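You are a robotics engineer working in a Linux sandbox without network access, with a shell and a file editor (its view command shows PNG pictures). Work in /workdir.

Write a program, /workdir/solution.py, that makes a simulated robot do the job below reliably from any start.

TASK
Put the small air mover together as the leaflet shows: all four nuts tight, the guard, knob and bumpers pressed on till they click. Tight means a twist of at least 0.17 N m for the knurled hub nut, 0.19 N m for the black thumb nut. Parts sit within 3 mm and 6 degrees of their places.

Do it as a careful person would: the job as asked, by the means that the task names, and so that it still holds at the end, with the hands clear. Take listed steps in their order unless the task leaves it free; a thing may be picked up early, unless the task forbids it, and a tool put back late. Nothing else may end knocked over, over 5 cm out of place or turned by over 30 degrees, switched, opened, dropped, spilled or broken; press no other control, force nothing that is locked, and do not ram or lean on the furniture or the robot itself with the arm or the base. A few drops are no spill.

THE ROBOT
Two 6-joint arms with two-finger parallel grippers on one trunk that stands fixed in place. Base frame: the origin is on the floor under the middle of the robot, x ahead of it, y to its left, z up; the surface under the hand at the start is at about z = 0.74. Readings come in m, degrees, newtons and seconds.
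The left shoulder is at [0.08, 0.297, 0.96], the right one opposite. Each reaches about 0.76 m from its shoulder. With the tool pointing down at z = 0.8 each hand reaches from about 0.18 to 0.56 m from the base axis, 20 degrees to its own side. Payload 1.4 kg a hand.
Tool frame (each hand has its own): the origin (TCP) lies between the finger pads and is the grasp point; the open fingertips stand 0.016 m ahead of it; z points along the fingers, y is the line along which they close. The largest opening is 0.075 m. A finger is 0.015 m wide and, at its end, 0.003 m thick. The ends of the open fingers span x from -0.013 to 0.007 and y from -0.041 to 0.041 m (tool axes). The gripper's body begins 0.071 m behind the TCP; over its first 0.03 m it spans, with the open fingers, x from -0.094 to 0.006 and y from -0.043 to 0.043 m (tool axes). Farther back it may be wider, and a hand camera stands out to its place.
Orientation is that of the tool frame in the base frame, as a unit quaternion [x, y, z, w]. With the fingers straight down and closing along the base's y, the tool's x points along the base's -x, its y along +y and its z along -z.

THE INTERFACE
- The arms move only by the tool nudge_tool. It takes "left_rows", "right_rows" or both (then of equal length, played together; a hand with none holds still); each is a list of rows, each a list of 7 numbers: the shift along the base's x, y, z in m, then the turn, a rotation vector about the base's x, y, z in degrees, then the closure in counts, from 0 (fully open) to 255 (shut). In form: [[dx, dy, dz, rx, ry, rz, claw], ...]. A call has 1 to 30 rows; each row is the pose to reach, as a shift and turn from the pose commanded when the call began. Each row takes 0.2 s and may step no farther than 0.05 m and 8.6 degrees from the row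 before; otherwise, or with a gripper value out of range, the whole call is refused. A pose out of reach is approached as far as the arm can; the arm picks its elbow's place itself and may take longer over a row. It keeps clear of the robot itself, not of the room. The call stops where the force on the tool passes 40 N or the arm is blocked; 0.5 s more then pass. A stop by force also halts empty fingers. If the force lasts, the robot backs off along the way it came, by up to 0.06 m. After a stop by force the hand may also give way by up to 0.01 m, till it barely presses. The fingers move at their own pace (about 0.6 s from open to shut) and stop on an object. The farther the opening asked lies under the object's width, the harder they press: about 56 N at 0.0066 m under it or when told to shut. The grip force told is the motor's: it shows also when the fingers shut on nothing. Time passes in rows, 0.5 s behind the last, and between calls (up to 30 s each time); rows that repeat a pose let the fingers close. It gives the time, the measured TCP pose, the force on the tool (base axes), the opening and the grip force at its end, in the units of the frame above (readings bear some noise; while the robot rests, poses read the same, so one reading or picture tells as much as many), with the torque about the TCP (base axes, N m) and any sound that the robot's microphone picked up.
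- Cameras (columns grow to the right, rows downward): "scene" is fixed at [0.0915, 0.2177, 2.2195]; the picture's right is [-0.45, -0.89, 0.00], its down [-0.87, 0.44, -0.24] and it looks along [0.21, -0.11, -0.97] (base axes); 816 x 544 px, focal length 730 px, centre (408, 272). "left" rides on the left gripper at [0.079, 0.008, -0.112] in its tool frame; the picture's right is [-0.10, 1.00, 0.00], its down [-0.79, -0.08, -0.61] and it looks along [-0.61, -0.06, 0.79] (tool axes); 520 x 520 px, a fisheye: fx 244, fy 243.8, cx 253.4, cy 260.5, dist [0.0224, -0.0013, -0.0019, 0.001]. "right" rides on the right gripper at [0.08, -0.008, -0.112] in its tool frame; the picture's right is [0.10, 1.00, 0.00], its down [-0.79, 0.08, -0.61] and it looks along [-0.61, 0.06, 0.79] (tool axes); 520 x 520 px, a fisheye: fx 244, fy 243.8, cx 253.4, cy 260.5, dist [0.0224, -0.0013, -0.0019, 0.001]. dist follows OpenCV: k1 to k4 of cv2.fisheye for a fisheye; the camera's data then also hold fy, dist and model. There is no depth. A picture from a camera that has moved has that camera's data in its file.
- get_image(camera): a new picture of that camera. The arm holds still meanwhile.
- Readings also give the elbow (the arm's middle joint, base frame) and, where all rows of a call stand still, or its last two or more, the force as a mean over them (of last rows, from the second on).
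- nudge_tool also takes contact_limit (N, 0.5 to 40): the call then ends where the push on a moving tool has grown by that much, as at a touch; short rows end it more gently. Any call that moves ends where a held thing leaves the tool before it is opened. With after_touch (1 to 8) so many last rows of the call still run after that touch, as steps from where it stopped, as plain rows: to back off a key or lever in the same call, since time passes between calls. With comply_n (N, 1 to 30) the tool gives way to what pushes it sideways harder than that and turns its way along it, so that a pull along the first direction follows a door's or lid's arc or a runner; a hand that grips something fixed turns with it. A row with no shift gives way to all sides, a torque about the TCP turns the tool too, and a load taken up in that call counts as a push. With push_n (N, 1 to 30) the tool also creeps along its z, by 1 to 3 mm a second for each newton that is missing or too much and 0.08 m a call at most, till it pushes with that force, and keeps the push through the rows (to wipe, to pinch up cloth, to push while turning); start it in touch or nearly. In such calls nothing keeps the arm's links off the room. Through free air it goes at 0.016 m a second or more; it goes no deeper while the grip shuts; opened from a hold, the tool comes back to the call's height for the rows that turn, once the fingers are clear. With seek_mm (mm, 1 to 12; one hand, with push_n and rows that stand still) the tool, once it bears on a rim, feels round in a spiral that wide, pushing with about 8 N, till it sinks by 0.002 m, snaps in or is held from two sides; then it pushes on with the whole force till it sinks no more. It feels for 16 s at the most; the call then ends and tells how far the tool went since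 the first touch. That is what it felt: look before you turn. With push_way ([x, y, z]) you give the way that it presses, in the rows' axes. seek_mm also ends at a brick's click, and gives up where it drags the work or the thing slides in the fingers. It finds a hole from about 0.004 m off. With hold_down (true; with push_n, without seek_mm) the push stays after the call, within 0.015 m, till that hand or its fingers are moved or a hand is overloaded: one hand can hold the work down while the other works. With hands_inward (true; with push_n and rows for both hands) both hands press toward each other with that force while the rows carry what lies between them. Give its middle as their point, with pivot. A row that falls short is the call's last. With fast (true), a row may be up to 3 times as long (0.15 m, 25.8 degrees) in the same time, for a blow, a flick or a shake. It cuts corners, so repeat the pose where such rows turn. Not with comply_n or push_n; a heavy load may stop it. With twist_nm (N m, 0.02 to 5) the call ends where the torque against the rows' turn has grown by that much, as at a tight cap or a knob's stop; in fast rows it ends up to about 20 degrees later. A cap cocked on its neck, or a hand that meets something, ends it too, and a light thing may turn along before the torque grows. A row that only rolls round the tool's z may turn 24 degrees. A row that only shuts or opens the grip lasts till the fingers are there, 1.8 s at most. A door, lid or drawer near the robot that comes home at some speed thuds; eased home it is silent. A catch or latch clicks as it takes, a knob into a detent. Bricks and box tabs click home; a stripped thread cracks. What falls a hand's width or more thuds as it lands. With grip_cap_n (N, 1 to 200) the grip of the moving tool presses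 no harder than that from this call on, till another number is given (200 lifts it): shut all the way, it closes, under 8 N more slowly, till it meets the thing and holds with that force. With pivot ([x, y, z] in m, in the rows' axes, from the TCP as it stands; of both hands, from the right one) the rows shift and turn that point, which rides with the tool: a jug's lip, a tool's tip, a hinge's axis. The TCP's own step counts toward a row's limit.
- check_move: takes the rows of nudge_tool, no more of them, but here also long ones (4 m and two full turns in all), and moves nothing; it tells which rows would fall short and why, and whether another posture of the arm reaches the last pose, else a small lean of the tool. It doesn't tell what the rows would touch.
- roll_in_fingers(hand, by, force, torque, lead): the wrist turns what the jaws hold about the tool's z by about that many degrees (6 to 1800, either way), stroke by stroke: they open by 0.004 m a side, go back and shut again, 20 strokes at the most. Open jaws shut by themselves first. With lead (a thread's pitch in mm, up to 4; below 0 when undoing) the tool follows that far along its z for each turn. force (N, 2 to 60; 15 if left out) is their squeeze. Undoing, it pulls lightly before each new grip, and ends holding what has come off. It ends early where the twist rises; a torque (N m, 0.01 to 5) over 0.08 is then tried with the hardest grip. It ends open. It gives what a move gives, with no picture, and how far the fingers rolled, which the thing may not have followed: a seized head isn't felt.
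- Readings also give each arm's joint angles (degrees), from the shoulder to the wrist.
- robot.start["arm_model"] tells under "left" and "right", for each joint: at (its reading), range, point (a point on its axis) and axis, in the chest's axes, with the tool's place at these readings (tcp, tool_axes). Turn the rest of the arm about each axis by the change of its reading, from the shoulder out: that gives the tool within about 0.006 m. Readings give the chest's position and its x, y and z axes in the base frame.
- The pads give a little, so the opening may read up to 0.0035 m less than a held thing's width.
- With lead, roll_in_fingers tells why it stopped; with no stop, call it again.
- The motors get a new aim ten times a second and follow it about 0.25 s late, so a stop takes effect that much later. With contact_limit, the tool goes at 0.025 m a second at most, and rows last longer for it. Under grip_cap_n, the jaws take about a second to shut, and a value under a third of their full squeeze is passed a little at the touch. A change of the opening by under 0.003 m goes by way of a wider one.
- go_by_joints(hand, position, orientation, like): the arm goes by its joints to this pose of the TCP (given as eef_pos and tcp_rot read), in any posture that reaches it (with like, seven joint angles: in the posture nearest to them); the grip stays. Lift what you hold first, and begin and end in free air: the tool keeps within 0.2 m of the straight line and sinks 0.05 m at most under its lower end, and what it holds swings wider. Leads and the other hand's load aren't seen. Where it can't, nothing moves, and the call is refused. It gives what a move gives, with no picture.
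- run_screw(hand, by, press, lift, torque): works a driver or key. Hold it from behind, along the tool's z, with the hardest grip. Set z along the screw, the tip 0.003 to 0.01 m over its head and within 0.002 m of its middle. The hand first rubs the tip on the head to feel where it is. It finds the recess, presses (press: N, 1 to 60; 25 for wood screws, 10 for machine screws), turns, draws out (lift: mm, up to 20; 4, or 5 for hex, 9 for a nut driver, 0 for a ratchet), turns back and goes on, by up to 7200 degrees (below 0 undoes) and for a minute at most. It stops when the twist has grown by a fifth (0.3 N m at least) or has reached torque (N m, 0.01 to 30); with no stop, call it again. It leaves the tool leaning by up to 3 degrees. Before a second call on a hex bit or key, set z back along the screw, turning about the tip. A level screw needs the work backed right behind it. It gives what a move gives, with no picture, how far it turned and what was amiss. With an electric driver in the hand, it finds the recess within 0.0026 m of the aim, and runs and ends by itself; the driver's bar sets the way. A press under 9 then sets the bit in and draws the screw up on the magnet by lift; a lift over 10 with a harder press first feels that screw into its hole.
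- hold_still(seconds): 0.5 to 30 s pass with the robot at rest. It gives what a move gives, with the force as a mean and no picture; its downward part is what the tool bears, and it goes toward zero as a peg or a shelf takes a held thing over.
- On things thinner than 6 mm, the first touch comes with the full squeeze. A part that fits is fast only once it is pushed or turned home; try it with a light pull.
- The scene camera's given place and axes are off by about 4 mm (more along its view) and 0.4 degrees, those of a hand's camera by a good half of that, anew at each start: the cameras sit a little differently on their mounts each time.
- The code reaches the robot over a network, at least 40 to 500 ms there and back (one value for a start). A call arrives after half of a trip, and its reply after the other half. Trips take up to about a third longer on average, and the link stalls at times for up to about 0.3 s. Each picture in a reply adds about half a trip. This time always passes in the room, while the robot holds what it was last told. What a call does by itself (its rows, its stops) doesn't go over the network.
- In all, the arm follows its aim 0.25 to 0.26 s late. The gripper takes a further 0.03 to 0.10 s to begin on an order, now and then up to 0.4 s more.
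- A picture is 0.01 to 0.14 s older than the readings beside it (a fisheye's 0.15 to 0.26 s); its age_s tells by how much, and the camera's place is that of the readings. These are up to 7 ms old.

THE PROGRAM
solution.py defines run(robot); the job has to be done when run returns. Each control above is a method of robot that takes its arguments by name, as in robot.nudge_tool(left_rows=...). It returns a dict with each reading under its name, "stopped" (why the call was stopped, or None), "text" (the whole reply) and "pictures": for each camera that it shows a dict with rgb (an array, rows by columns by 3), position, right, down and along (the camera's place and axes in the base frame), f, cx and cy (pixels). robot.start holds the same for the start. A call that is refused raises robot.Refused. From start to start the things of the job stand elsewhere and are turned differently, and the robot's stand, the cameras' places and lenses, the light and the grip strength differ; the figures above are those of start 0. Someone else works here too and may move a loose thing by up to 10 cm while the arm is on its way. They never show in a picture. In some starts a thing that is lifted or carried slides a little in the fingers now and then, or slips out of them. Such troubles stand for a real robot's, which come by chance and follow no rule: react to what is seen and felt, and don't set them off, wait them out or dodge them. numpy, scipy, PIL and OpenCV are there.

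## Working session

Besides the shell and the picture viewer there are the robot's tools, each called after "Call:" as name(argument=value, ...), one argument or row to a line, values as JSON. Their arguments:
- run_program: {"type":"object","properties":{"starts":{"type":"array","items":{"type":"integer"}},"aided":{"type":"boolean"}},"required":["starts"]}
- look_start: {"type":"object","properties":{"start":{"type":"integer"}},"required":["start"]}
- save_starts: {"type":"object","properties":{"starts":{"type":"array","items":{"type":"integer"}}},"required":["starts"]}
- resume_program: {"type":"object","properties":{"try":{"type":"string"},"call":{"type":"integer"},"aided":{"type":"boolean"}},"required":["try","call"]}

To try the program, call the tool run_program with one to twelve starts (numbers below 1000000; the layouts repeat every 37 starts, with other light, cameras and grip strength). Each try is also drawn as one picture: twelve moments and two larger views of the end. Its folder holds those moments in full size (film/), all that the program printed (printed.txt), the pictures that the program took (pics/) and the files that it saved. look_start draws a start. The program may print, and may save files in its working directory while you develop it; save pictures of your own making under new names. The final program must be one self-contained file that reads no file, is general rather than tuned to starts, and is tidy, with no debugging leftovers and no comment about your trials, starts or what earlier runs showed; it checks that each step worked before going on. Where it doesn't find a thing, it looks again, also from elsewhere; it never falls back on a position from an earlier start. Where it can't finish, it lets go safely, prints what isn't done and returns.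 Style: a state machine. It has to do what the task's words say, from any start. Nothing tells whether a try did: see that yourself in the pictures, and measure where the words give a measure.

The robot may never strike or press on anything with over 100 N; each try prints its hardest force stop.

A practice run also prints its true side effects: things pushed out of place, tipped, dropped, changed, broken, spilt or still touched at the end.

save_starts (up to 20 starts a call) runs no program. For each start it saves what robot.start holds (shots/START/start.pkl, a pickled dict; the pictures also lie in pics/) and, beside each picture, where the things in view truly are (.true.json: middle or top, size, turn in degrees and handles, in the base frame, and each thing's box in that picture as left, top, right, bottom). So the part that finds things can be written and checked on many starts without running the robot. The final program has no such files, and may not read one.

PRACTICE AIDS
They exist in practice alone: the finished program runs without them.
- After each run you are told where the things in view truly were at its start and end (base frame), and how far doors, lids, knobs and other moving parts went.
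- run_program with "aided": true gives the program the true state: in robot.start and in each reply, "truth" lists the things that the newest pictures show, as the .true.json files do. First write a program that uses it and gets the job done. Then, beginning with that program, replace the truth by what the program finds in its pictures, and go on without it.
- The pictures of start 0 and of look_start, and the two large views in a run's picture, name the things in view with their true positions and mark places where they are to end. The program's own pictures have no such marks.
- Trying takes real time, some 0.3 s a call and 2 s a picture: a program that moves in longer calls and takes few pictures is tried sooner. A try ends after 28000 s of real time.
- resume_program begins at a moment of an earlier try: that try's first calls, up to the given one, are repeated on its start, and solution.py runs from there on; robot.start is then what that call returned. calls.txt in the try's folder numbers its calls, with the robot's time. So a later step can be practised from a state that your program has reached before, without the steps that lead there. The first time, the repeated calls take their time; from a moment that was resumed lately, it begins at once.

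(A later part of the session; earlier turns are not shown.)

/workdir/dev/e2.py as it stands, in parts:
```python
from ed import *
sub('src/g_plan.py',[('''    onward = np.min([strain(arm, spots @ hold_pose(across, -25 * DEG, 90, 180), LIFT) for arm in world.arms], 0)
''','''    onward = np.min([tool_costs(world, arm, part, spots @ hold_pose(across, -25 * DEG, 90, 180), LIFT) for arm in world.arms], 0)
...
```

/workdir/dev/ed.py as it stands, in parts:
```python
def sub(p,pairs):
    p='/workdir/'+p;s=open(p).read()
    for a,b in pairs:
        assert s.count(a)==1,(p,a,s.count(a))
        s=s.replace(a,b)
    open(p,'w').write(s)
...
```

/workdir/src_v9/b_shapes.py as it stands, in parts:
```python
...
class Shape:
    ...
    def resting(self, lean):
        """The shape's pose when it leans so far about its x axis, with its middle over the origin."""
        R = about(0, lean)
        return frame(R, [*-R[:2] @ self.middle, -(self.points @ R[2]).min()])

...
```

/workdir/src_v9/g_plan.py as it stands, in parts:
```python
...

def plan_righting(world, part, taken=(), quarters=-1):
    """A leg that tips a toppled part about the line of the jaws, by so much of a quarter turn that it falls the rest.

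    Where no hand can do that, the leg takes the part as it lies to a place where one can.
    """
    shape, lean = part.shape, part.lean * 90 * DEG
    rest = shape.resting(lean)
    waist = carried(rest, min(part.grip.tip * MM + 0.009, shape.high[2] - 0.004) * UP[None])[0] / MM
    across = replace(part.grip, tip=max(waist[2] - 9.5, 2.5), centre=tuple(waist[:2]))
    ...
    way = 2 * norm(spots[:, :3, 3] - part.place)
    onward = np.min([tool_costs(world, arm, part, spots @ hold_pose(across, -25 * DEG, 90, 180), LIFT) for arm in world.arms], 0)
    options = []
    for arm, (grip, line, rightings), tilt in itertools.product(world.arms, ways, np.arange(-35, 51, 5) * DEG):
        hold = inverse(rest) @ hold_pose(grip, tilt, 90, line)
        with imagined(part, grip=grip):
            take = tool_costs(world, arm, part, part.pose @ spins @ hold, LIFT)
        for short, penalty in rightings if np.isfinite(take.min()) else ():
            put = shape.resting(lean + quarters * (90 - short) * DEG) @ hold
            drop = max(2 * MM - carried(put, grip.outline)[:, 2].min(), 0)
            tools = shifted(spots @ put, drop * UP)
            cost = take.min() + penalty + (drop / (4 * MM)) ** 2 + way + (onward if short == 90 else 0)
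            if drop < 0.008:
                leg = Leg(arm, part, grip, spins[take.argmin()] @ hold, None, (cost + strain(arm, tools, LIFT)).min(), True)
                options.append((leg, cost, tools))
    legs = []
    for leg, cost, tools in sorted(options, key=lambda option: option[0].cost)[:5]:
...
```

```bash
cd /workdir; cat src/a_base.py src/f_world.py
```

```text
"""Assembles the small air mover with two arms and their hand cameras.

Every part has a simple solid model. The models' edges are fitted to the hand cameras' pictures, and one
Kalman filter keeps the poses of the parts together with the errors of the arms and the camera mounts.
A state machine works through the leaflet: find a part, pick it, line it up, set it in, fasten and check it.
Lengths are in metres and angles in radians, except in the part models (mm) and where degrees are named.
"""
import collections
import contextlib
import enum
import functools
import itertools
from dataclasses import dataclass, replace

import cv2
import numpy as np
from scipy import linalg, ndimage, signal
from scipy.spatial.transform import Rotation

MM = 1e-3
DEG = np.pi / 180
TABLE = 0.74
UP = np.array([0.0, 0.0, 1.0])


# ---------------------------------------------------------------- poses

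def turn(vector):
    return cv2.Rodrigues(np.asarray(vector, float))[0]


def turn_of(matrix):
    return Rotation.from_matrix(matrix).as_rotvec()


def about(axis, angle):
    """Rotation matrices about the x, y or z axis (0, 1, 2)."""
    c, s = np.cos(angle), np.sin(angle)
    i, j = (axis + 1) % 3, (axis + 2) % 3
    R = np.zeros(np.shape(angle) + (3, 3))
    R[..., axis, axis] = 1
    R[..., i, i], R[..., i, j], R[..., j, i], R[..., j, j] = c, -s, s, c
    return R


def frame(R, p):
    T = np.zeros(np.broadcast_shapes(np.shape(R)[:-2], np.shape(p)[:-1]) + (4, 4))
    T[..., :3, :3], T[..., :3, 3], T[..., 3, 3] = R, p, 1
    return T


def upright(x, y, z, yaw=0.0):
    return frame(about(2, yaw), [x, y, z])


def inverse(T):
    return np.linalg.inv(T)


def shifted(T, offset):
    return frame(T[..., :3, :3], T[..., :3, 3] + offset)


def carried(T, points):
    """Points given in the frame (or frames) T, in the outer frame."""
    return points @ np.swapaxes(T[..., :3, :3], -1, -2) + T[..., None, :3, 3]


def yaw_of(T):
    return np.arctan2(T[1, 0], T[0, 0])


def wrapped(angle, period=2 * np.pi):
    return (angle + period / 2) % period - period / 2


def norm(v):
    return np.linalg.norm(v, axis=-1)


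def difference(A, B):
    """The shift and turn that take pose B to pose A."""
    return np.concatenate([A[..., :3, 3] - B[..., :3, 3], turn_of(A[..., :3, :3] @ B[:3, :3].T)], -1)


def nudged(T, step):
    return frame(turn(step[..., 3:]) @ T[:3, :3], T[:3, 3] + step[..., :3])


def lever(arm):
    """Takes a small shift and turn at one point to those at a point this far from it."""
    M = np.eye(6)
    M[:3, 3:] = np.cross(arm, np.eye(3))
    return M


def both(R):
    return np.kron(np.eye(2), R)


# ---------------------------------------------------------------- the arm's joints

ROOTS = {'left': np.array([0.06, 0.3, 0.96]), 'right': np.array([0.06, -0.3, 0.96])}
DOWN = np.diag([-1.0, 1.0, -1.0])
WRIST = np.array([-0.044, 0.0, -0.1663])
UPPER_ARM, FOREARM, FOREARM_RISE, WRIST_LINK = 0.264, 0.245, 0.06, 0.074
JOINT_LOW = np.array([-140, -80, 34, -84, -80, -114]) * DEG
JOINT_HIGH = np.array([140, 112, 165, 85, 80, 114]) * DEG


def pointing(heading, tilt):
    """The tool's orientation: jaws level, fingers leaning from straight down toward the heading."""
    return about(2, heading) @ about(1, -np.asarray(tilt)) @ DOWN


def tool_at(root, q):
    """The tool's pose for the joints: swing, shoulder, elbow, wrist pitch, wrist lean and roll."""
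    swing, a, elbow, wrist, lean, roll = np.moveaxis(q, -1, 0)
    b = a + elbow - np.pi / 2
    c = b + wrist - np.pi / 2
    out = 0.02 + UPPER_ARM * np.sin(a) + FOREARM * np.cos(b) + FOREARM_RISE * np.sin(b) - WRIST_LINK * np.sin(c)
    high = UPPER_ARM * np.cos(a) - FOREARM * np.sin(b) + FOREARM_RISE * np.cos(b) - WRIST_LINK * np.cos(c)
    R = about(2, swing) @ about(1, c) @ about(0, lean) @ about(2, roll) @ DOWN
    return frame(R, root + np.stack([out * np.cos(swing), out * np.sin(swing), high], -1) - R @ WRIST)


def joints_for(root, T):
    """The joints for a tool pose; out of reach, the elbow comes out straight."""
    x, y, z = np.moveaxis(T[..., :3, 3] + T[..., :3, :3] @ WRIST - root, -1, 0)
    swing = np.arctan2(y, x)
    M = about(2, -swing) @ T[..., :3, :3] @ DOWN
    pitch = np.arctan2(M[..., 0, 2], M[..., 2, 2])
    out = np.hypot(x, y) - 0.02 + WRIST_LINK * np.sin(pitch)
    high = z + WRIST_LINK * np.cos(pitch)
    fore = np.hypot(FOREARM, FOREARM_RISE)
    bend = np.arccos(np.clip((out ** 2 + high ** 2 - UPPER_ARM ** 2 - fore ** 2) / (2 * UPPER_ARM * fore), -1, 1))
    shoulder = np.arctan2(out, high) - np.arctan2(fore * np.sin(bend), UPPER_ARM + fore * np.cos(bend))
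    elbow = bend + np.arctan2(FOREARM_RISE, FOREARM)
    return np.stack([swing, shoulder, elbow, pitch + np.pi - shoulder - elbow,
                     -np.arcsin(np.clip(M[..., 1, 2], -1, 1)), np.arctan2(M[..., 1, 0], M[..., 1, 1])], -1)


def joint_room(q):
    return np.minimum(q - JOINT_LOW, JOINT_HIGH - q).min(-1)


# ---------------------------------------------------------------- the table and what stands on it

STAND_FRONT, STAND_TOP = 0.165, 0.905
# Places for a hand: the arm's swing outward (degrees), its reach, its height, and the tool's tilt and turn (degrees).
PARKING = (40, 0.27, 0.96, 10, 0)
LOOKOUTS = [(-50, 0.36, 0.92, 10, 0), (-40, 0.52, 0.92, 25, 0), (-15, 0.58, 0.92, 25, 0), (15, 0.52, 0.92, 20, 0),
            (-5, 0.34, 0.92, 10, 0), (35, 0.36, 0.92, 10, 0)]
MORE_LOOKOUTS = [(swing, reach, 0.9, tilt, 30 * side) for side in (1, -1)
                 for reach, tilt, swings in ((0.28, 0, (-60, -20, 20)), (0.43, 10, (25, -5, -30, -50)), (0.56, 30, (-30, -5, 15)))
                 for swing in swings]


def flat(shift, yaw):
    """The covariance of something that stands on a level seat."""
    return spread([shift, shift, 0.15], [0.1, 0.1, yaw])


def evidence(bodies):
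    """How much the edges that the last fit found outweigh those that it missed; lying is held less likely."""
    match, shown = joint_match(bodies)
    return max(match - 0.55, 0) * shown * (0.65 if bodies[0].lean == 1 else 1)


class World:
    """The arms and the things: looking at them, finding them, and moving among them.

    A thing that is not where it should be counts as unseen, but stays an obstacle until it is found again.
    The tool poses in which the present step has failed are kept, so that it is tried another way.
    """

    # The share of its edges that a thing must show to count as there: in plain view, and under a held part.
    SURE, HIDDEN = 0.42, 0.25

    def __init__(self, robot):
        self.belief = Belief()
        self.arms = [Arm(robot, self.belief, name) for name in ('left', 'right')]
        self.things = [self.belief.add(Body(kind, SHAPES[kind], None, upright(-FAR, 0, TABLE)), flat(1, 1))
                       for kind in [*BLOBS, 'grille'] for _ in range(3 if kind in ('mount', 'nut', 'bumper') else 1)]
        stand = self.first('stand')
        self.belief.reset(self.first('grille'), stand, shifted(stand.pose, 5 * MM * UP), spread(0.7, 1))
        self.bounds = np.array([[0.45, 0.0], [0.45, 0.0]])
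        self.failures = []

    def first(self, kind):
        return next(thing for thing in self.things if thing.kind == kind)

    def group(self, thing):
        """The thing with all that sits on it."""
        return [thing] + [b for b in self.things if b.root is thing and b is not thing]

    def scene(self, arm):
        return [arm.fingers] + [b for b in self.things if b.root.seen]

    def unseen(self):
        return [b for b in self.things if b.parent is None and not b.seen]

    def widen_bounds(self):
        """The table is known to reach at least as far as things have been seen standing on it."""
        points = [carried(b.pose, b.shape.footprint())[:, :2] for b in self.things if b.parent is None and b.seen]
        points = np.vstack([self.bounds] + points)
        self.bounds = np.array([points.min(0), points.max(0)])

    def calibrate(self, arm, picture):
        """Finds how the camera sits on the hand from the outline of the fingers."""
        saved = self.belief.saved()
        self.belief.fit(picture, arm.camera, [arm.fingers], [arm.fingers], Belief.WIDE)
        if arm.fingers.match > 0.68:
            arm.fingers.seen = True
        else:
            self.belief.restore(saved)

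    def look(self, arm, schedule=Belief.NARROW, enough=SURE):
        """Takes a picture, fits the things in it, and looks in it for those that are missing."""
        picture = arm.picture()
        bodies = self.scene(arm)
        arm.grey = picture.balance(bodies, arm.grey)
        for body in [arm.fingers] + self.things:
            body.match, body.shown = 0.0, 0
        if not arm.fingers.seen:
            self.calibrate(arm, picture)
            if not arm.fingers.seen:
                return picture
        subjects = [b for b in bodies if norm(b.place - arm.camera.place) < 0.35 + 3 * b.shape.radius
                    and b.root.parent in (None, arm)]
        saved = self.belief.saved()
        start = self.best_start(arm, picture, subjects, bodies)
        self.belief.fit(picture, arm.camera, subjects, bodies, schedule, start=start)
        scores = {b: joint_match(self.group(b)) for b in subjects[1:] if b.root is b}
        weak = [b for b, (match, shown) in scores.items() if shown and match < (0.3 if b.parent else enough)]
        if weak:
            self.belief.restore(saved)
            self.belief.fit(picture, arm.camera, [b for b in subjects if b.root not in weak], bodies, schedule, start=start)
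        for thing in weak:
            if thing.parent is None and scores[thing][1] >= 12 + 400 * thing.shape.radius:
                thing.seen = self.regain(arm, picture, thing)
                thing.upset |= not thing.seen
        for kind in BLOBS:
            self.find(arm, picture, [b for b in self.unseen() if b.kind == kind])
        self.read_pointer(arm, picture)
        return picture

    def read_pointer(self, arm, picture):
        """Learns how the knob is turned from the line on it; a far, flat or shaded view counts for little."""
        knob = self.first('knob')
        sight, axis = arm.camera.place - knob.place, knob.pose[:3, 2]
        if knob.match < 0.5 or norm(sight) > 0.3 or sight @ axis < 0.03 or knob.lean:
            return
        off = pointer_turn(picture, knob, self.scene(arm))
        if off is not None:
            shaded = norm(knob.place - arm.pose[:3, 3]) < 0.025
            error = (45 if shaded else 18) * DEG * norm(sight) ** 2 * (norm(sight) / (sight @ axis)) ** 2.5
            spin = np.r_[0, 0, 0, knob.local[:3, 2]]
            self.belief.loosen(knob, np.outer(spin, spin) * max(abs(off) - 3 * error, 0) ** 2)
            turning = self.belief.motion(knob, knob.place) - self.belief.motion(arm.camera, knob.place)
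            self.belief.observe(axis @ turning[3:], off, error)

    def look_from(self, arm, post):
        goal = arm.post(*post)
        if joint_room(arm.joints(goal)) > 0:
            self.travel(arm, goal)
            self.look(arm, Belief.WIDE)

    def lose(self, thing):
        self.belief.reset(thing, None, upright(*thing.middle[:2], TABLE), flat(30, 30))
        thing.seen, thing.upset = False, True

    def best_start(self, arm, picture, subjects, bodies):
        """While the camera's bearing is poorly known, tries the fit from several sides of the estimate."""
        H = self.belief.motion(arm.camera, arm.camera.place)[3:]
        variances, axes = np.linalg.eigh(H @ self.belief.P @ H.T)
        ways = self.belief.P @ H.T @ axes / np.sqrt(variances)
        if variances[-1] < (1.5 * DEG) ** 2 or len(subjects) < 2:
            return None
        saved, tried = self.belief.saved(), []
        for start in [0 * ways[:, 0], *(1.3 * ways[:, 1:].T), *(-1.3 * ways[:, 1:].T)]:
            self.belief.fit(picture, arm.camera, subjects, bodies, Belief.WIDE[:3], start=start)
            tried.append((joint_match(subjects[1:])[0], start))
            self.belief.restore(saved)
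        return max(tried, key=lambda t: t[0])[1]

    def regain(self, arm, picture, thing):
        """Tries whether the thing has only been pushed a little."""
        saved = self.belief.saved()
        self.belief.loosen(thing, flat(8, 4))
        self.belief.fit(picture, arm.camera, self.group(thing), self.scene(arm), Belief.WIDE)
        if joint_match(self.group(thing))[0] > 0.5:
            return True
        self.belief.restore(saved)
        return False

    def find(self, arm, picture, missing):
        """Tries the missing things, all of one kind, at the likeliest blobs and keeps those that fit."""
        if not missing:
            return
        covered = self.first('upper').root is missing[0] is self.first('lower')
        chart = Chart(picture, self.scene(arm), missing[0].kind, 40 * covered)
        for cell in chart.blobs(len(missing) + 2):
            thing = min(missing, key=lambda b: norm(b.place - chart.points[tuple(cell)]))
            if self.try_poses(arm, picture, thing, chart.guesses(self.group(thing), cell)):
                missing.remove(thing)
            if not missing:
                return

    def try_poses(self, arm, picture, thing, poses, to_beat=0.0):
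        """Keeps the thing in the pose that fits best, if that beats this score."""
        saved = self.belief.saved()
        best = to_beat, saved
        for pose in poses:
            best = max(best, (self.trial(arm, picture, thing, pose), self.belief.saved()), key=lambda t: t[0])
            self.belief.restore(saved)
        self.belief.restore(best[1])
        return best[0] > to_beat

    def judge_posture(self, arm, picture, thing):
        """From close by, tries whether a thing that may have toppled rests in another way than was thought.

        The ends of a lying thing look too much alike to be swapped: that shows once it has been stood up.
        """
        if thing.upset and thing.seen and thing.parent is None:
            others = [pose for pose in postures(thing, thing.middle)
                      if -0.8 - (thing.lean != 1) < pose[:3, 2] @ thing.pose[:3, 2] < 0.8]
            self.try_poses(arm, picture, thing, others, 1.1 * evidence([thing]))
            thing.upset = thing.lean > 0

    def trial(self, arm, picture, thing, pose):
        """Fits the thing from this pose on; returns the evidence for it, or nought if it does not look right there."""
        self.belief.reset(thing, None, pose, flat(30, 12))
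        thing.seen, picture.pose = True, arm.camera.pose
        group, bodies = self.group(thing), self.scene(arm)
        coloured = saturation(tints(np.array(PAINT[BLOBS[thing.kind][0]][1]))) > 0.1
        limits = np.array([0.6, 0.85] if coloured else [0.12, 0.55 if thing.kind == 'nut' else 0.4])
        if (colour_errors(picture, group, bodies) > limits + [0.25, 0.45]).any():
            return 0
        well_placed = thing.shape.radius < 0.02 or thing.kind == 'motor'
        self.belief.fit(picture, arm.camera, group, bodies, Belief.WIDE[int(well_placed):], 0.5)
        match, shown = joint_match(group)
        if match < 0.7 or shown < 1050 * sum(b.shape.radius for b in group):
            return 0
        if thing.kind == 'bumper' and not thing.lean and self.match_as(arm, picture, thing, SHAPES['nut']) > match - 0.1:
            return 0
        return evidence(group) * (colour_errors(picture, group, bodies) < limits).all()

    def match_as(self, arm, picture, thing, shape):
        """How well another shape would fit in the thing's place."""
        saved = self.belief.saved()
        thing.shape = shape
        self.belief.loosen(thing, flat(30, 12))
        self.belief.fit(picture, arm.camera, [thing], self.scene(arm), Belief.WIDE[1:])
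        match = thing.match
        self.belief.restore(saved)
        picture.pose = arm.camera.pose
        return match

    def obstacles(self, ignore=None):
        return [b for b in self.things if b is not ignore and not b.held]

    def clearance(self, poses, points, ignore=None):
        """For each tool pose, how far the hand, with these points on it, stays from all things (0.03 m at most)."""
        placed, things = carried(poses, points), self.obstacles(ignore)
        x, _, z = np.moveaxis(placed, -1, 0)
        stand = np.maximum(x - STAND_FRONT, z - STAND_TOP)
        leaflet = max(self.bounds[1, 0], 0.6) + 0.025 + 0.7 * (z - TABLE) - x
        room = np.minimum.reduce([b.distance(placed) for b in things] + [z - TABLE + 8 * MM, stand, leaflet]).min(-1)
        tips = carried(inverse(poses), np.vstack([carried(b.pose, b.shape.tips) for b in things]))[..., None, :]
        beyond = np.maximum(np.maximum(HAND_BOXES[:, 0] - tips, tips - HAND_BOXES[:, 1]), 0)
        return np.minimum(room, norm(beyond).min((-1, -2)) - 3 * MM)

    def blinded(self, arm, poses, ignore):
        """For each tool pose, whether something stands between the camera and the fingertips."""
        sight = carried(poses, np.outer(np.linspace(0.2, 0.8, 12), arm.mount[:3, 3]))
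        return np.min([b.distance(sight) for b in self.obstacles(ignore)], (0, -1)) < 0

    def route(self, arm, goal):
        """Joint readings along a free way to the goal: straight up, over on an arc, and straight down."""
        points, best = arm.outline(), None
        heights = (0, 0.025, 0.05, 0.09, 0.13)
        ends = []
        for pose in (arm.pose, goal):
            q = arm.joints(shifted(pose, np.outer(heights, UP)))
            ends.append(q[:1 + int(np.cumprod(joint_room(q[1:]) > -2 * DEG).sum())])
        s = np.linspace(0, 1, 25)[:, None]
        arc = np.sin(np.pi / 2 * np.minimum(1, 3 * np.minimum(s, 1 - s))) * [0, -DEG, 0, 0, 0, 0]
        at_ends = self.clearance(np.array([arm.pose, goal]), points)
        options = itertools.product(range(len(ends[0])), range(len(ends[1])), (0, 6, 13, 22, 35))
        for i, j, lift in sorted(options, key=lambda o: heights[o[0]] + heights[o[1]] + o[2] / 100):
            q = ends[0][i] * (1 - s) + ends[1][j] * s + lift * arc
            poses = arm.true_at(q)
            wanted = np.minimum.reduce([np.full(len(q), 0.02),
                                        at_ends[0] - MM + 0.5 * norm(poses[:, :3, 3] - arm.pose[:3, 3]),
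                                        at_ends[1] - MM + 0.5 * norm(poses[:, :3, 3] - goal[:3, 3])])
            lack = (wanted - self.clearance(poses, points)).max()
            if best is None or lack < best[0]:
                best = lack, np.r_[ends[0][1:i + 1], q[1:], ends[1][:j][::-1]]
            if lack <= 0:
                break
        if best[0] > 0.012:
            raise Trouble('there is no free way for the hand')
        return best[1]

    def travel(self, arm, goal):
        """Takes the hand to the goal through free air, once the other one is out of the way."""
        for other in self.arms:
            if other is not arm:
                self.park(other)
        self.fly(arm, goal)

    def park(self, arm):
        goal = arm.post(*PARKING)
        if norm(arm.pose[:3, 3] - goal[:3, 3]) > 0.04:
            self.fly(arm, goal)

    def fly(self, arm, goal):
        stopped = arm.play(arm.paced(tool_at(arm.root, self.route(arm, goal)), 0.038), 2)
        arm.rebase(0.5)
        if stopped:
            raise Trouble(f'the {arm.name} arm was stopped on its way')
```

```bash
cd /workdir/dev; PYTHONPATH=. python - <<'E'
from ed import sub
sub('src/g_plan.py',[("def plan_righting(world, part, taken=(), quarters=-1):","def plan_righting(world, part, taken=()):"),
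("shape.resting(lean + quarters * (90 - short) * DEG)","shape.resting(lean - (90 - short) * DEG)")])
E
cat ../src/b_shapes.py ../src/e_find.py
```

```text
# ---------------------------------------------------------------- solid models

# Colours relative to the table top: the top face and the side face.
PAINT = {
    'orange': ((1.5, 0.8, 0.4), (1.0, 0.45, 0.16)),
    'black': ((0.45, 0.45, 0.47), (0.22, 0.22, 0.23)),
    'finger': ((0.3, 0.3, 0.3), (0.3, 0.3, 0.3)),
    'steel': ((1.25, 1.25, 1.25), (0.75, 0.75, 0.75)),
    'copper': ((1.3, 0.85, 0.55), (1.3, 0.85, 0.55)),
    'white': ((1.5, 1.48, 1.38), (0.95, 0.92, 0.85)),
    'blue': ((0.35, 0.55, 1.1), (0.12, 0.25, 0.6)),
    'grey': ((0.86, 0.88, 0.94), (0.5, 0.51, 0.55)),
    'yellow': ((1.5, 1.3, 0.45), (1.0, 0.8, 0.15)),
    'brass': ((0.8, 0.6, 0.2), (0.7, 0.5, 0.15)),
    'green': ((0.4, 0.85, 0.6), (0.25, 0.58, 0.38)),
    'wood': ((1.15, 0.85, 0.52), (0.85, 0.58, 0.32)),
    'label': ((1.6, 1.6, 1.45), (1.6, 1.6, 1.45)),
}
# How these colours mix on a thing's ends, sides and bores, by how it is lit.
LIGHTS = {'plain': np.eye(3), 'shaded': [[0.25, 0.75, 0], [0, 1, 0], [0, 0, 1]], 'lying': [[0, 1, 0], [0.6, 0.4, 0], [0, 0, 1]]}
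FAR = 9.0


@dataclass
class Tube:
    """An upright cylinder, with or without a bore, or an arc of one (mm, degrees)."""
    paint: str
    centre: tuple
    radius: float
    z: tuple
    bore: float = 0.0
    arc: tuple = (0, 360)


@dataclass
class Block:
    """A box, turned about the z axis; with other spans at its top, a wedge (mm, degrees)."""
    paint: str
    x: tuple
    y: tuple
    z: tuple
    yaw: float = 0.0
    top: tuple = None

    def corners(self):
        spans = [(self.x, self.y), self.top or (self.x, self.y)]
        points = [[(x[i], y[j], z) for i, j in ((0, 0), (1, 0), (1, 1), (0, 1))] for (x, y), z in zip(spans, self.z)]
        return np.array(points) * MM @ about(2, self.yaw * DEG).T


class Shape:
    """Tubes and blocks that rays can be cast at, with points along their edges.

    A shiny shape may look lighter or darker than what is behind it.
    """

    def __init__(self, pieces, shiny=False):
        self.shiny = shiny
        tubes = [p for p in pieces if isinstance(p, Tube)]
        blocks = [p for p in pieces if isinstance(p, Block)]
        self.tubes = np.array([[*t.centre, t.radius, *t.z, t.bore] for t in tubes]).reshape(-1, 6) * MM
        self.arcs = np.array([t.arc for t in tubes]).reshape(-1, 2) * DEG
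        colours = np.array([[*PAINT[p.paint], PAINT[p.paint][1]] for p in tubes + blocks])
        colours[:len(tubes), 2][self.tubes[:, 5] < 20 * MM] *= 0.4
        self.colours = {light: mixing @ colours for light, mixing in LIGHTS.items()}
        points, tangents, flanks, planes = [], [], [], []

        def spread(length, least):
            n = max(least, int(length / (4 * MM)))
            return (np.arange(n) + 0.5) / max(n, 1)

        for k, ((x, y, radius, z0, z1, bore), (a0, a1)) in enumerate(zip(self.tubes, self.arcs)):
            for r, z in itertools.product([radius, bore] if bore else [radius], (z0, z1)):
                a = a0 + (a1 - a0) * spread(r * (a1 - a0), 24 if r > 8 * MM else 12)
                points.append(np.c_[x + r * np.cos(a), y + r * np.sin(a), z + 0 * a])
                tangents.append(np.c_[-np.sin(a), np.cos(a), 0 * a])
            flanks += [(k, z0 + f * (z1 - z0), side) for f in spread(z1 - z0, 0) for side in (1, -1)]
        for block in blocks:
            low, high = block.corners()
            low_next, high_next = np.roll(low, -1, 0), np.roll(high, -1, 0)
            for p, q in zip(np.r_[low, high, low], np.r_[low_next, high_next, high]):
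                f = spread(norm(q - p), 4 * int(norm(q - p) > 3.5 * MM))[:, None]
                points.append(p + f * (q - p))
                tangents.append(np.tile((q - p) / norm(q - p), (len(f), 1)))
            normals = np.r_[[UP, -UP], np.cross(low_next - low, high - low)]
            planes.append(np.c_[normals, (normals * np.r_[high[:1], low[:1], low]).sum(1)])
        self.points, self.tangents = np.vstack(points), np.vstack(tangents)
        self.flanks = np.array(flanks).reshape(-1, 3)
        self.planes = np.array(planes).reshape(-1, 6, 4)
        self.low, self.high = self.points.min(0), self.points.max(0)
        self.middle = (self.low + self.high) / 2
        self.radius = norm(self.points - self.middle).max() + 2 * MM
        self.tips = self.tubes[self.tubes[:, 2] < 8 * MM][:, [0, 1, 4]]
        self.field = None

    def edges(self, eye):
        """Edge points and their tangents, with the outlines of the tubes as seen from the eye."""
        tubes = self.tubes[self.flanks[:, 0].astype(int)]
        d = eye[:2] - tubes[:, :2]
        a = np.arctan2(d[:, 1], d[:, 0]) + self.flanks[:, 2] * np.arccos(np.minimum(tubes[:, 2] / norm(d), 1))
        outline = np.c_[tubes[:, :2] + tubes[:, 2:3] * np.c_[np.cos(a), np.sin(a)], self.flanks[:, 1]]
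        return np.r_[self.points, outline], np.r_[self.tangents, np.tile(UP, (len(a), 1))]

    def cast(self, origins, rays, light='plain'):
        """The depth at which each ray meets the shape, and the colour there."""
        rays = np.where(np.abs(rays) < 1e-9, 1e-9, rays)
        dx, dy, dz = rays.T[..., None]
        x, y, radius, z0, z1, bore = self.tubes.T
        ox, oy, oz = origins[:, :1] - x, origins[:, 1:2] - y, origins[:, 2:]
        partial = self.arcs[:, 1] - self.arcs[:, 0] < 6.28
        a0, a1 = self.arcs[partial].T

        def hits(t, inside):
            if partial.any():
                a = np.arctan2((oy + t * dy)[:, partial], (ox + t * dx)[:, partial])
                inside[:, partial] &= (a - a0) % (2 * np.pi) < a1 - a0
            return np.where(inside & (t > 0), t, FAR)

        t = (np.where(dz < 0, z1, z0) - oz) / dz
        r2 = (ox + t * dx) ** 2 + (oy + t * dy) ** 2
        ends = hits(t, (r2 < radius ** 2) & (r2 >= bore ** 2))
        A, B, walls = dx * dx + dy * dy, ox * dx + oy * dy, []
        for r, sign in ((radius, -1), (bore, 1)):
            square = B * B - A * (ox * ox + oy * oy - r * r)
            t = (sign * np.sqrt(np.maximum(square, 0)) - B) / A
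            walls.append(hits(t, (square > 0) & (oz + t * dz > z0) & (oz + t * dz < z1)))
        normals = self.planes[..., :3].transpose(1, 2, 0)
        rate = rays @ normals + 1e-30
        t = (self.planes[..., 3].T[:, None] - origins @ normals) / rate
        entry = np.where(rate < 0, t, -FAR)
        first = entry.max(0)
        first = np.where((first > 0) & (first < np.where(rate > 0, t, FAR).min(0)), first, FAR)
        depths = np.hstack([ends, np.where(entry[0] == first, first, FAR), walls[0], first, walls[1]])
        best = depths.argmin(1)
        face, piece = np.divmod(best, len(self.colours[light]))
        return depths[np.arange(len(rays)), best], self.colours[light][piece, face]

    def distance(self, points):
        """How far the points lie from the shape and from the space under it, up to 0.03 m."""
        cell, margin = 1.5 * MM, 30 * MM
        corner = self.low - [margin, margin, 0]
        if self.field is None:
            x, y, z = (np.arange(a, b + margin, cell) for a, b in zip(corner, self.high))
            origins = np.stack(np.meshgrid(x, y, [1.0], indexing='ij'), -1).reshape(-1, 3)
            heights = 1 - self.cast(origins, np.tile(-UP, (len(origins), 1)))[0].reshape(len(x), len(y))
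            self.field = (ndimage.distance_transform_edt(heights[..., None] < z) * cell - cell / 2).astype(np.float32)
        index = (points - corner) / cell
        index[:, 2] = np.maximum(index[:, 2], 0)
        near = ((index >= 0) & (index <= np.array(self.field.shape) - 1)).all(1)
        result = np.full(len(points), margin)
        result[near] = np.minimum(ndimage.map_coordinates(self.field, index[near].T, order=1), margin)
        return result

    def resting(self, lean):
        """The shape's pose when it leans so far about its x axis, with its middle over the origin."""
        R = about(0, lean)
        return frame(R, [*-R[:2] @ self.middle, -(self.points @ R[2]).min()])

    @functools.lru_cache(None)
    def footprint(self):
        """Points on the table that cover the ground under the shape."""
        cell = np.clip(self.radius / 9, 6 * MM, 12 * MM)
        x, y = (np.linspace(a, b, 2 + int((b - a) / cell)) for a, b in zip(self.low[:2], self.high[:2]))
        points = np.stack(np.meshgrid(x, y, [0.0], indexing='ij'), -1).reshape(-1, 3)
        under = (self.distance(points) < cell / 3).reshape(len(x), len(y))
        return points[ndimage.binary_fill_holes(under).ravel()]


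def polar(radius, degrees):
    return radius * np.cos(degrees * DEG), radius * np.sin(degrees * DEG)


# The shells' frames: the origin under the middle of the round wall, x toward the snout.
O = (0, 0)
PINS = [polar(42, a) for a in (90, 210, 330)]
POSTS = [polar(102, a) for a in (-5, 130, 250)]
PEGS = [polar(73, a) for a in (70, 190, 310)]
KNOB_SHAFT, SOCKET, SLOT = (70, -116), (22, -116), (126.1, 54)


def shell_walls(height):
    return [Tube('orange', O, 90, (0, height), 86, (90, 374)),
            Block('orange', (0, 134.8), (86, 90), (0, height)),
            Block('orange', (83.2, 134.8), (18, 22), (0, height))]


SHAPES = {
    'lower': Shape(
        shell_walls(42.2)
        + [Tube('orange', O, 89, (0, 5)), Block('orange', (0, 134.8), (19, 89), (0, 5)),
           Block('orange', (9.5, 79.7), (-95.7, -40), (0, 5))]
        + [Block('orange', x, y, (0, 42.2)) for x in ((119, 123.2), (129, 133)) for y in ((21, 27.7), (80.3, 87))]
        + [Tube('orange', c, 3, (5, 29)) for c in PINS] + [Tube('steel', c, 3, (29, 31.2)) for c in PINS]
        + [Tube('orange', c, 7.7, (0, 86.2)) for c in POSTS] + [Tube('steel', c, 2.5, (86.2, 103.6)) for c in POSTS]
        + [Block('black', (2.7, 89.5), (-137.2, -94.7), (0, 14.2)),
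           Block('black', (48.5, 91.6), (-137.4, -94.6), (14.2, 32)),
           Tube('black', KNOB_SHAFT, 2.5, (32, 43)), Tube('steel', KNOB_SHAFT, 2.5, (43, 44)),
           Tube('black', SOCKET, 17.8, (14.2, 32), 13.3)]),
    'upper': Shape(
        shell_walls(46.8)
        + [Tube('orange', O, 89, (43.8, 46.8), 50.7), Tube('orange', O, 55, (43.8, 60.7), 49.7),
           Block('orange', (55, 134.8), (19, 89), (43.8, 46.8)), Block('orange', (0, 56), (60, 89), (43.8, 46.8)),
           Block('label', (66.6, 129), (43.2, 69.8), (46.8, 47))]
        + [Tube('orange', c, 12.8, (43.7, 46.8), 3.5) for c in POSTS]
        + [Tube('orange', c, 3.7, (46.8, 55.3)) for c in PEGS]),
    'motor': Shape(
        [Tube('steel', O, 24.6, (0, 22.3)), Tube('steel', O, 7.6, (22.3, 27)), Tube('steel', O, 3.7, (27, 62.7))]
        + [Tube('steel', c, 9.3, (0, 2), 4) for c in PINS]
        + [Block('steel', (20, 37), (-6.9, 6.9), (0, 2), a) for a in (90, 210, 330)]
        + [Block('copper', (12.4, 20.5), (-1.7, 1.7), (22.3, 22.4), a) for a in range(0, 360, 30)], shiny=True),
    'impeller': Shape([Tube('white', O, 66.4, (0, 27.8), 55.3), Tube('white', O, 65.4, (0, 3.2), 3.8),
                       Tube('white', O, 12.9, (3.2, 22.7), 3.8)]),
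    'guard': Shape([Tube('black', O, 54.7, (0, 9.7)), Tube('black', O, 12.2, (9.7, 27))]),
    'mount': Shape([Tube('blue', O, 9.95, (0.2, 13.2), 4.2)]),
    'nut': Shape([Tube('black', O, 12.55, (4, 14.6), 3.1), Tube('black', O, 7.5, (0, 4), 3.1)]),
    'hub nut': Shape([Tube('brass', O, 11.75, (4.6, 13.5), 4.1), Tube('brass', O, 7, (0, 4.6), 4.1)]),
    'bumper': Shape([Tube('grey', O, 9.95, (0.2, 17)), Tube('finger', O, 3.9, (0.1, 0.2))]),
    'knob': Shape([Tube('yellow', O, 13.4, (0.2, 17.4)), Tube('brass', O, 3.3, (0.1, 0.2))]),
    'capacitor': Shape([Tube('green', O, 12.8, (0, 45.7)), Tube('steel', O, 10.2, (45.7, 45.8))]),
    'grille': Shape([Block('black', (-2.2, 2.2), (-28.8, 28.8), (0, 78)),
                     Block('black', (-2.2, 2.2), (-31.2, 31.2), (0, 36.2))]),
    'stand': Shape([Block('wood', (-17.8, 17.8), (-21.9, 21.9), (0, 5)),
                    Block('wood', (-11.5, -3), (-21.9, 21.9), (5, 21)),
                    Block('wood', (3, 11.5), (-21.9, 21.9), (5, 21))]),
}
CASING = Shape([Tube('orange', O, 91, (0, 91)), Tube('orange', O, 55, (91, 105)), Block('orange', (0, 135), (18, 90), (0, 91)),
                Block('black', (2, 92), (-138, -60), (0, 62))] + [Tube('orange', c, 13, (0, 106)) for c in POSTS])

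# A finger's sections in the tool's frame: z, the x of its back edge, its thickness.
FINGER = [(-68, -95, 24.4), (-53, -90, 24.2), (-11.5, -29, 7.0), (16, -7, 2.9)]
# The hand's body, its camera and the camera's bracket as boxes: their low and high corners in the tool's frame.
HAND_BOXES = np.array([[(-94, -60, -190), (9, 60, -70)], [(70, -21, -132), (98, 21, -104)],
                       [(9, -10, -130), (74, 10, -110)]]) * MM


def gripper_shape(gap):
    """The fingers at this opening and the body behind them."""
    pieces = [Block('finger', (-94, 9), (-60, 60), (-100, -68))]
    for side, ((z0, x0, t0), (z1, x1, t1)) in itertools.product((1, -1), zip(FINGER, FINGER[1:])):
        y0, y1 = (sorted([side * gap / MM / 2, side * (gap / MM / 2 + t)]) for t in (t0, t1))
        pieces.append(Block('finger', (x0, 7), y0, (z0, z1), top=((x1, 7), y1)))
    shape = Shape(pieces)
    x, y, z = shape.points.T
    slanted = (x > 6.9 * MM) & (np.abs(y) > gap / 2 + 2 * MM) & (z > -62 * MM) & (np.abs(shape.tangents[:, 2]) > 0.5)
    shape.points, shape.tangents = shape.points[slanted], shape.tangents[slanted]
    return shape


def gripper_points(gap):
    """Points on the outside of the hand, in the tool's frame."""
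    z, back, thickness = np.array(FINGER).T
    points = []
    for level in (16, 12, 8, 3, -3, -10, -17, -25, -34, -43, -53, -66):
        x0, t = np.interp(level, z, back), np.interp(level, z, thickness)
        for x in np.linspace(7, x0, 3 + int((7 - x0) / 15)):
            points += [(x, side * (gap / MM / 2 + y), level) for side in (1, -1) for y in (0, t)]
    points += itertools.product(np.linspace(-94, 9, 6), np.linspace(-60, 60, 7), [-70])
    points += itertools.product((74, 96), (-19, 0, 19), (-108, -130))
    points += itertools.product((20, 40, 58), [0], [-114])
    points += itertools.product((-80, -110, -140), (-32, 0, 32), (-130, -190))
    return np.array(points) * MM


# ---------------------------------------------------------------- finding things in a picture

# The paint that gives each thing away, and the height and radius (mm) of the blob that it makes.
BLOBS = {'lower': ('orange', 22, 85), 'upper': ('orange', 35, 85), 'impeller': ('white', 28, 25),
         'guard': ('black', 6, 54), 'stand': ('wood', 12, 22), 'capacitor': ('green', 20, 16),
         'knob': ('yellow', 10, 14), 'hub nut': ('brass', 7, 12), 'mount': ('blue', 7, 10),
         'nut': ('black', 8, 13), 'motor': ('copper', 22, 12), 'bumper': ('grey', 6, 11)}
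# The turn after which a thing looks and fits the same again; round things are not listed.
PERIOD = {'lower': 360 * DEG, 'upper': 360 * DEG, 'knob': 360 * DEG, 'motor': 120 * DEG,
          'grille': 180 * DEG, 'stand': 180 * DEG}
# The leans, in quarter turns, in which a part may come to rest after a fall or a knock.
TOPPLES = {'mount': (1,), 'nut': (1, 2), 'hub nut': (1, 2), 'bumper': (1, 2), 'knob': (1, 2), 'capacitor': (1, 2)}


def postures(thing, place):
    """The poses in which the thing may rest at this place."""
    leans = (0, *TOPPLES.get(thing.kind, ())) if thing.upset else (0,)
    return [upright(*place[:2], TABLE, yaw * DEG) @ thing.shape.resting(lean * 90 * DEG)
            for lean in leans for yaw in range(0, 360, 30 if lean == 1 else 360)]


def tints(colour):
    """Hue and saturation as three channels that sum to nought, plus a little of the brightness."""
    grey = colour.mean(-1, keepdims=True) + 0.12
    return ((colour + 0.12) / grey - 1 + 0.2 * np.log(grey / 1.12)).astype(np.float32)


def saturation(tint):
    return norm(tint - tint.mean(-1, keepdims=True))


class Chart:
    """A picture laid onto a level plane, without the things already known: it suggests where a thing may be."""

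    def __init__(self, picture, bodies, kind, raised):
        paint, height, radius = BLOBS[kind]
        self.picture, self.paint = picture, paint
        self.cell = np.clip(radius / 5, 2.5, 6) * MM
        self.radius = radius * MM / self.cell
        eye = picture.pose[:3, 3]
        x, y = np.arange(0.16, 0.86, self.cell), eye[1] + np.arange(-0.4, 0.4, self.cell)
        self.points = np.stack(np.meshgrid(x, y, [TABLE + (height + raised) * MM], indexing='ij'), -1)[:, :, 0]
        pixels = picture.project(self.points)
        self.open = picture.sample(picture.uncovered(bodies), pixels / 4) * (norm(self.points - eye) < 0.46)
        self.tint = tints(picture.sample(picture.colour, pixels))
        self.bare = (saturation(self.tint) < 0.07) & (np.abs(self.tint.mean(-1)) < 0.15)

    def blurred(self, values, width):
        weights = self.open.astype(np.float32)
        blur = lambda image: cv2.GaussianBlur(image.astype(np.float32), (0, 0), width * self.radius)
        return blur(values * weights) / (blur(weights) + 0.02)

    def ringed(self, values, radius, waves=0):
        """The mean of the values on a ring round each cell, weighted by so many waves along the ring."""
        size = int(radius / self.cell) + 3
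        x, y = np.mgrid[-size:size + 1, -size:size + 1] * self.cell
        ring = np.exp(1j * waves * np.arctan2(y, x)) * (np.abs(np.hypot(x, y) - radius) < 4.5 * MM)
        return signal.fftconvolve(values * self.open, ring / np.abs(ring).sum(), 'same')

    def spokes(self):
        """How clearly the motor's twelve copper bars stand round each cell; the phase tells how they are turned."""
        return self.ringed(np.clip(self.tint[..., 0] - self.tint[..., 2], -0.1, 0.3), 16.5 * MM, 12)

    def rims(self):
        """How clearly the impeller's bright rim runs round each cell."""
        grey = self.tint.mean(-1)
        return self.ringed(np.clip(grey - self.blurred(grey, 0.4), -0.04, 0.04), 61 * MM).real

    def stains(self):
        """How much the paint stands out at each cell from bare table round it."""
        wanted = tints(np.mean(PAINT[self.paint], 0))
        wanted = wanted if saturation(wanted) > 0.1 else np.full(3, -0.1)
        along = self.tint @ wanted / norm(wanted)
        like = np.clip(along - 0.8 * norm(self.tint - along[..., None] * wanted / norm(wanted)), -0.1, None)
        like = np.minimum(like, 1.3 * norm(wanted) + 0.1)
        score = (self.blurred(like, 0.55) - self.blurred(like, 1.6)) * np.minimum(self.blurred(self.bare, 2), 0.35)
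        return score * (cv2.GaussianBlur(self.open.astype(np.float32), (0, 0), 0.55 * self.radius) > 0.55)

    def blobs(self, count):
        """The cells where the thing most likely is."""
        if self.paint == 'copper':
            score = np.abs(self.spokes()) / 3
        else:
            score = self.rims() / 2 if self.paint == 'white' else self.stains()
        in_reach = np.min([norm((self.points - root)[..., :2]) for root in ROOTS.values()], 0) < 0.735
        cells = np.argwhere((score == ndimage.maximum_filter(score, int(2 * self.radius))) & (score > 0.005) & in_reach)
        return cells[np.argsort(-score[tuple(cells.T)])[:count]]

    def best_shift(self, group, cell):
        """Slides a drawing of the group round this cell; returns how well it fits at best, and the shift."""
        size, slack = int(1.9 * self.radius), int(0.7 * self.radius)
        window = np.stack(np.meshgrid(*[np.arange(-size, size + 1)] * 2, [0], indexing='ij'), -1)[:, :, 0]
        rays = (self.points[tuple(cell)] + window * self.cell - self.picture.pose[:3, 3]).reshape(-1, 3)
        drawn = tints(self.picture.cast(group, rays / norm(rays)[:, None])[2]).reshape(window.shape)
        around = lambda image: cv2.getRectSubPix(
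            image.astype(np.float32), (2 * (size + slack) + 1,) * 2, (float(cell[1]), float(cell[0])))
        seen = [around(self.tint[..., k] * self.open) for k in range(3)] + [around(self.open)]
        weights = [2 * drawn[..., k] for k in range(3)] + [-norm(drawn) ** 2]
        gain = sum(cv2.matchTemplate(a, np.ascontiguousarray(b), cv2.TM_CCORR) for a, b in zip(seen, weights))
        return gain.max(), np.r_[np.array(np.unravel_index(gain.argmax(), gain.shape)) - slack, 0] * self.cell

    def guesses(self, group, cell):
        """Poses in which the group's first thing may stand at this blob."""
        thing, before = group[0], group[0].local
        spot = upright(*self.points[tuple(cell)][:2], TABLE)
        if thing.kind not in PERIOD or thing.kind == 'knob':
            return postures(thing, spot[:3, 3])
        if thing.kind == 'motor':
            return spot @ upright(0, 0, 0, np.angle(self.spokes()[tuple(cell)]) / 12 + np.arange(4) * 30 * DEG)
        tried = []
        for yaw in np.arange(0, PERIOD[thing.kind] - DEG, 20 * DEG):
            thing.local = spot @ upright(0, 0, 0, yaw)
            gain, shift = self.best_shift(group, cell)
            if gain > 0:
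                tried.append((gain, shifted(thing.local, shift)))
        thing.local = before
        return [pose for _, pose in sorted(tried, key=lambda t: -t[0])[:3]]


def colour_errors(picture, group, bodies):
    """How far the group's hue and its brightness, against the table beside it, are from the model's."""
    corners = picture.project(np.vstack([carried(b.pose, b.shape.points) for b in group]))
    low, high = corners.min(0), corners.max(0)
    pixels = np.stack(np.meshgrid(*np.linspace(1.4 * low - 0.4 * high, 1.4 * high - 0.4 * low, 28).T), -1).reshape(-1, 2)
    pixels = pixels[picture.sample(picture.valid, pixels) > 0]
    if len(pixels) < 50:
        return np.full(2, np.inf)
    _, who, drawn = picture.cast(bodies, picture.rays(pixels))
    seen = picture.sample(picture.colour, pixels)
    own = np.isin(who, [bodies.index(b) for b in group])
    table = (who < 0) & (saturation(tints(seen)) < 0.12)
    if own.sum() < 30 or table.sum() < 30:
        return np.full(2, np.inf)
    off = np.median(tints(seen[own] / np.median(seen[table], 0)) - tints(drawn[own]), 0)
    return np.array([saturation(off), abs(off.mean()) / 0.2])


def pointer_turn(picture, knob, bodies):
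    """How far the dark line on the knob is turned from the model's y axis, if it shows clearly."""
    radii, across = np.arange(4.5, 11.6, 0.5), np.arange(-3, 3.1, 0.25)

    def pixels(angles, sideways):
        points = np.stack(np.broadcast_arrays(-sideways, radii[:, None], 17.6), -1).reshape(-1, 3) * MM
        return picture.project(carried(knob.pose @ frame(about(2, angles), np.zeros(3)), points))

    angles = np.arange(-180, 180, 3) * DEG
    fan = pixels(angles, np.zeros(1))
    clear = picture.cast(bodies, picture.rays(fan.reshape(-1, 2)))[1] == bodies.index(knob)
    light = picture.sample(picture.colour, fan)[..., :2].mean(-1)
    dark = np.median(1 - light / (ndimage.median_filter(light, (23, 1), mode='wrap') + 0.05), 1)
    dark = ndimage.gaussian_filter1d(dark, 1.3, mode='wrap')
    lead = dark.max() - np.roll(dark, -dark.argmax())[10:-10].max()
    if lead < 0.05 or (clear * picture.sample(picture.valid, fan).ravel()).mean() < 0.85:
        return None
    angle = angles[dark.argmax()]
    for _ in range(2):
        light = picture.sample(picture.colour, pixels(angle, across))[:, :2].mean(1).reshape(len(radii), -1)
        dark = np.maximum(1 - light / (np.linspace(light[:, 0], light[:, -1], len(across)).T + 1e-3), 0) ** 2
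        middles = dark @ across / (dark.sum(1) + 1e-9)
        angle += np.polyfit(np.r_[0, radii], np.r_[0, middles], 1, w=np.r_[0.25, np.ones(len(radii))])[0]
    return angle
```

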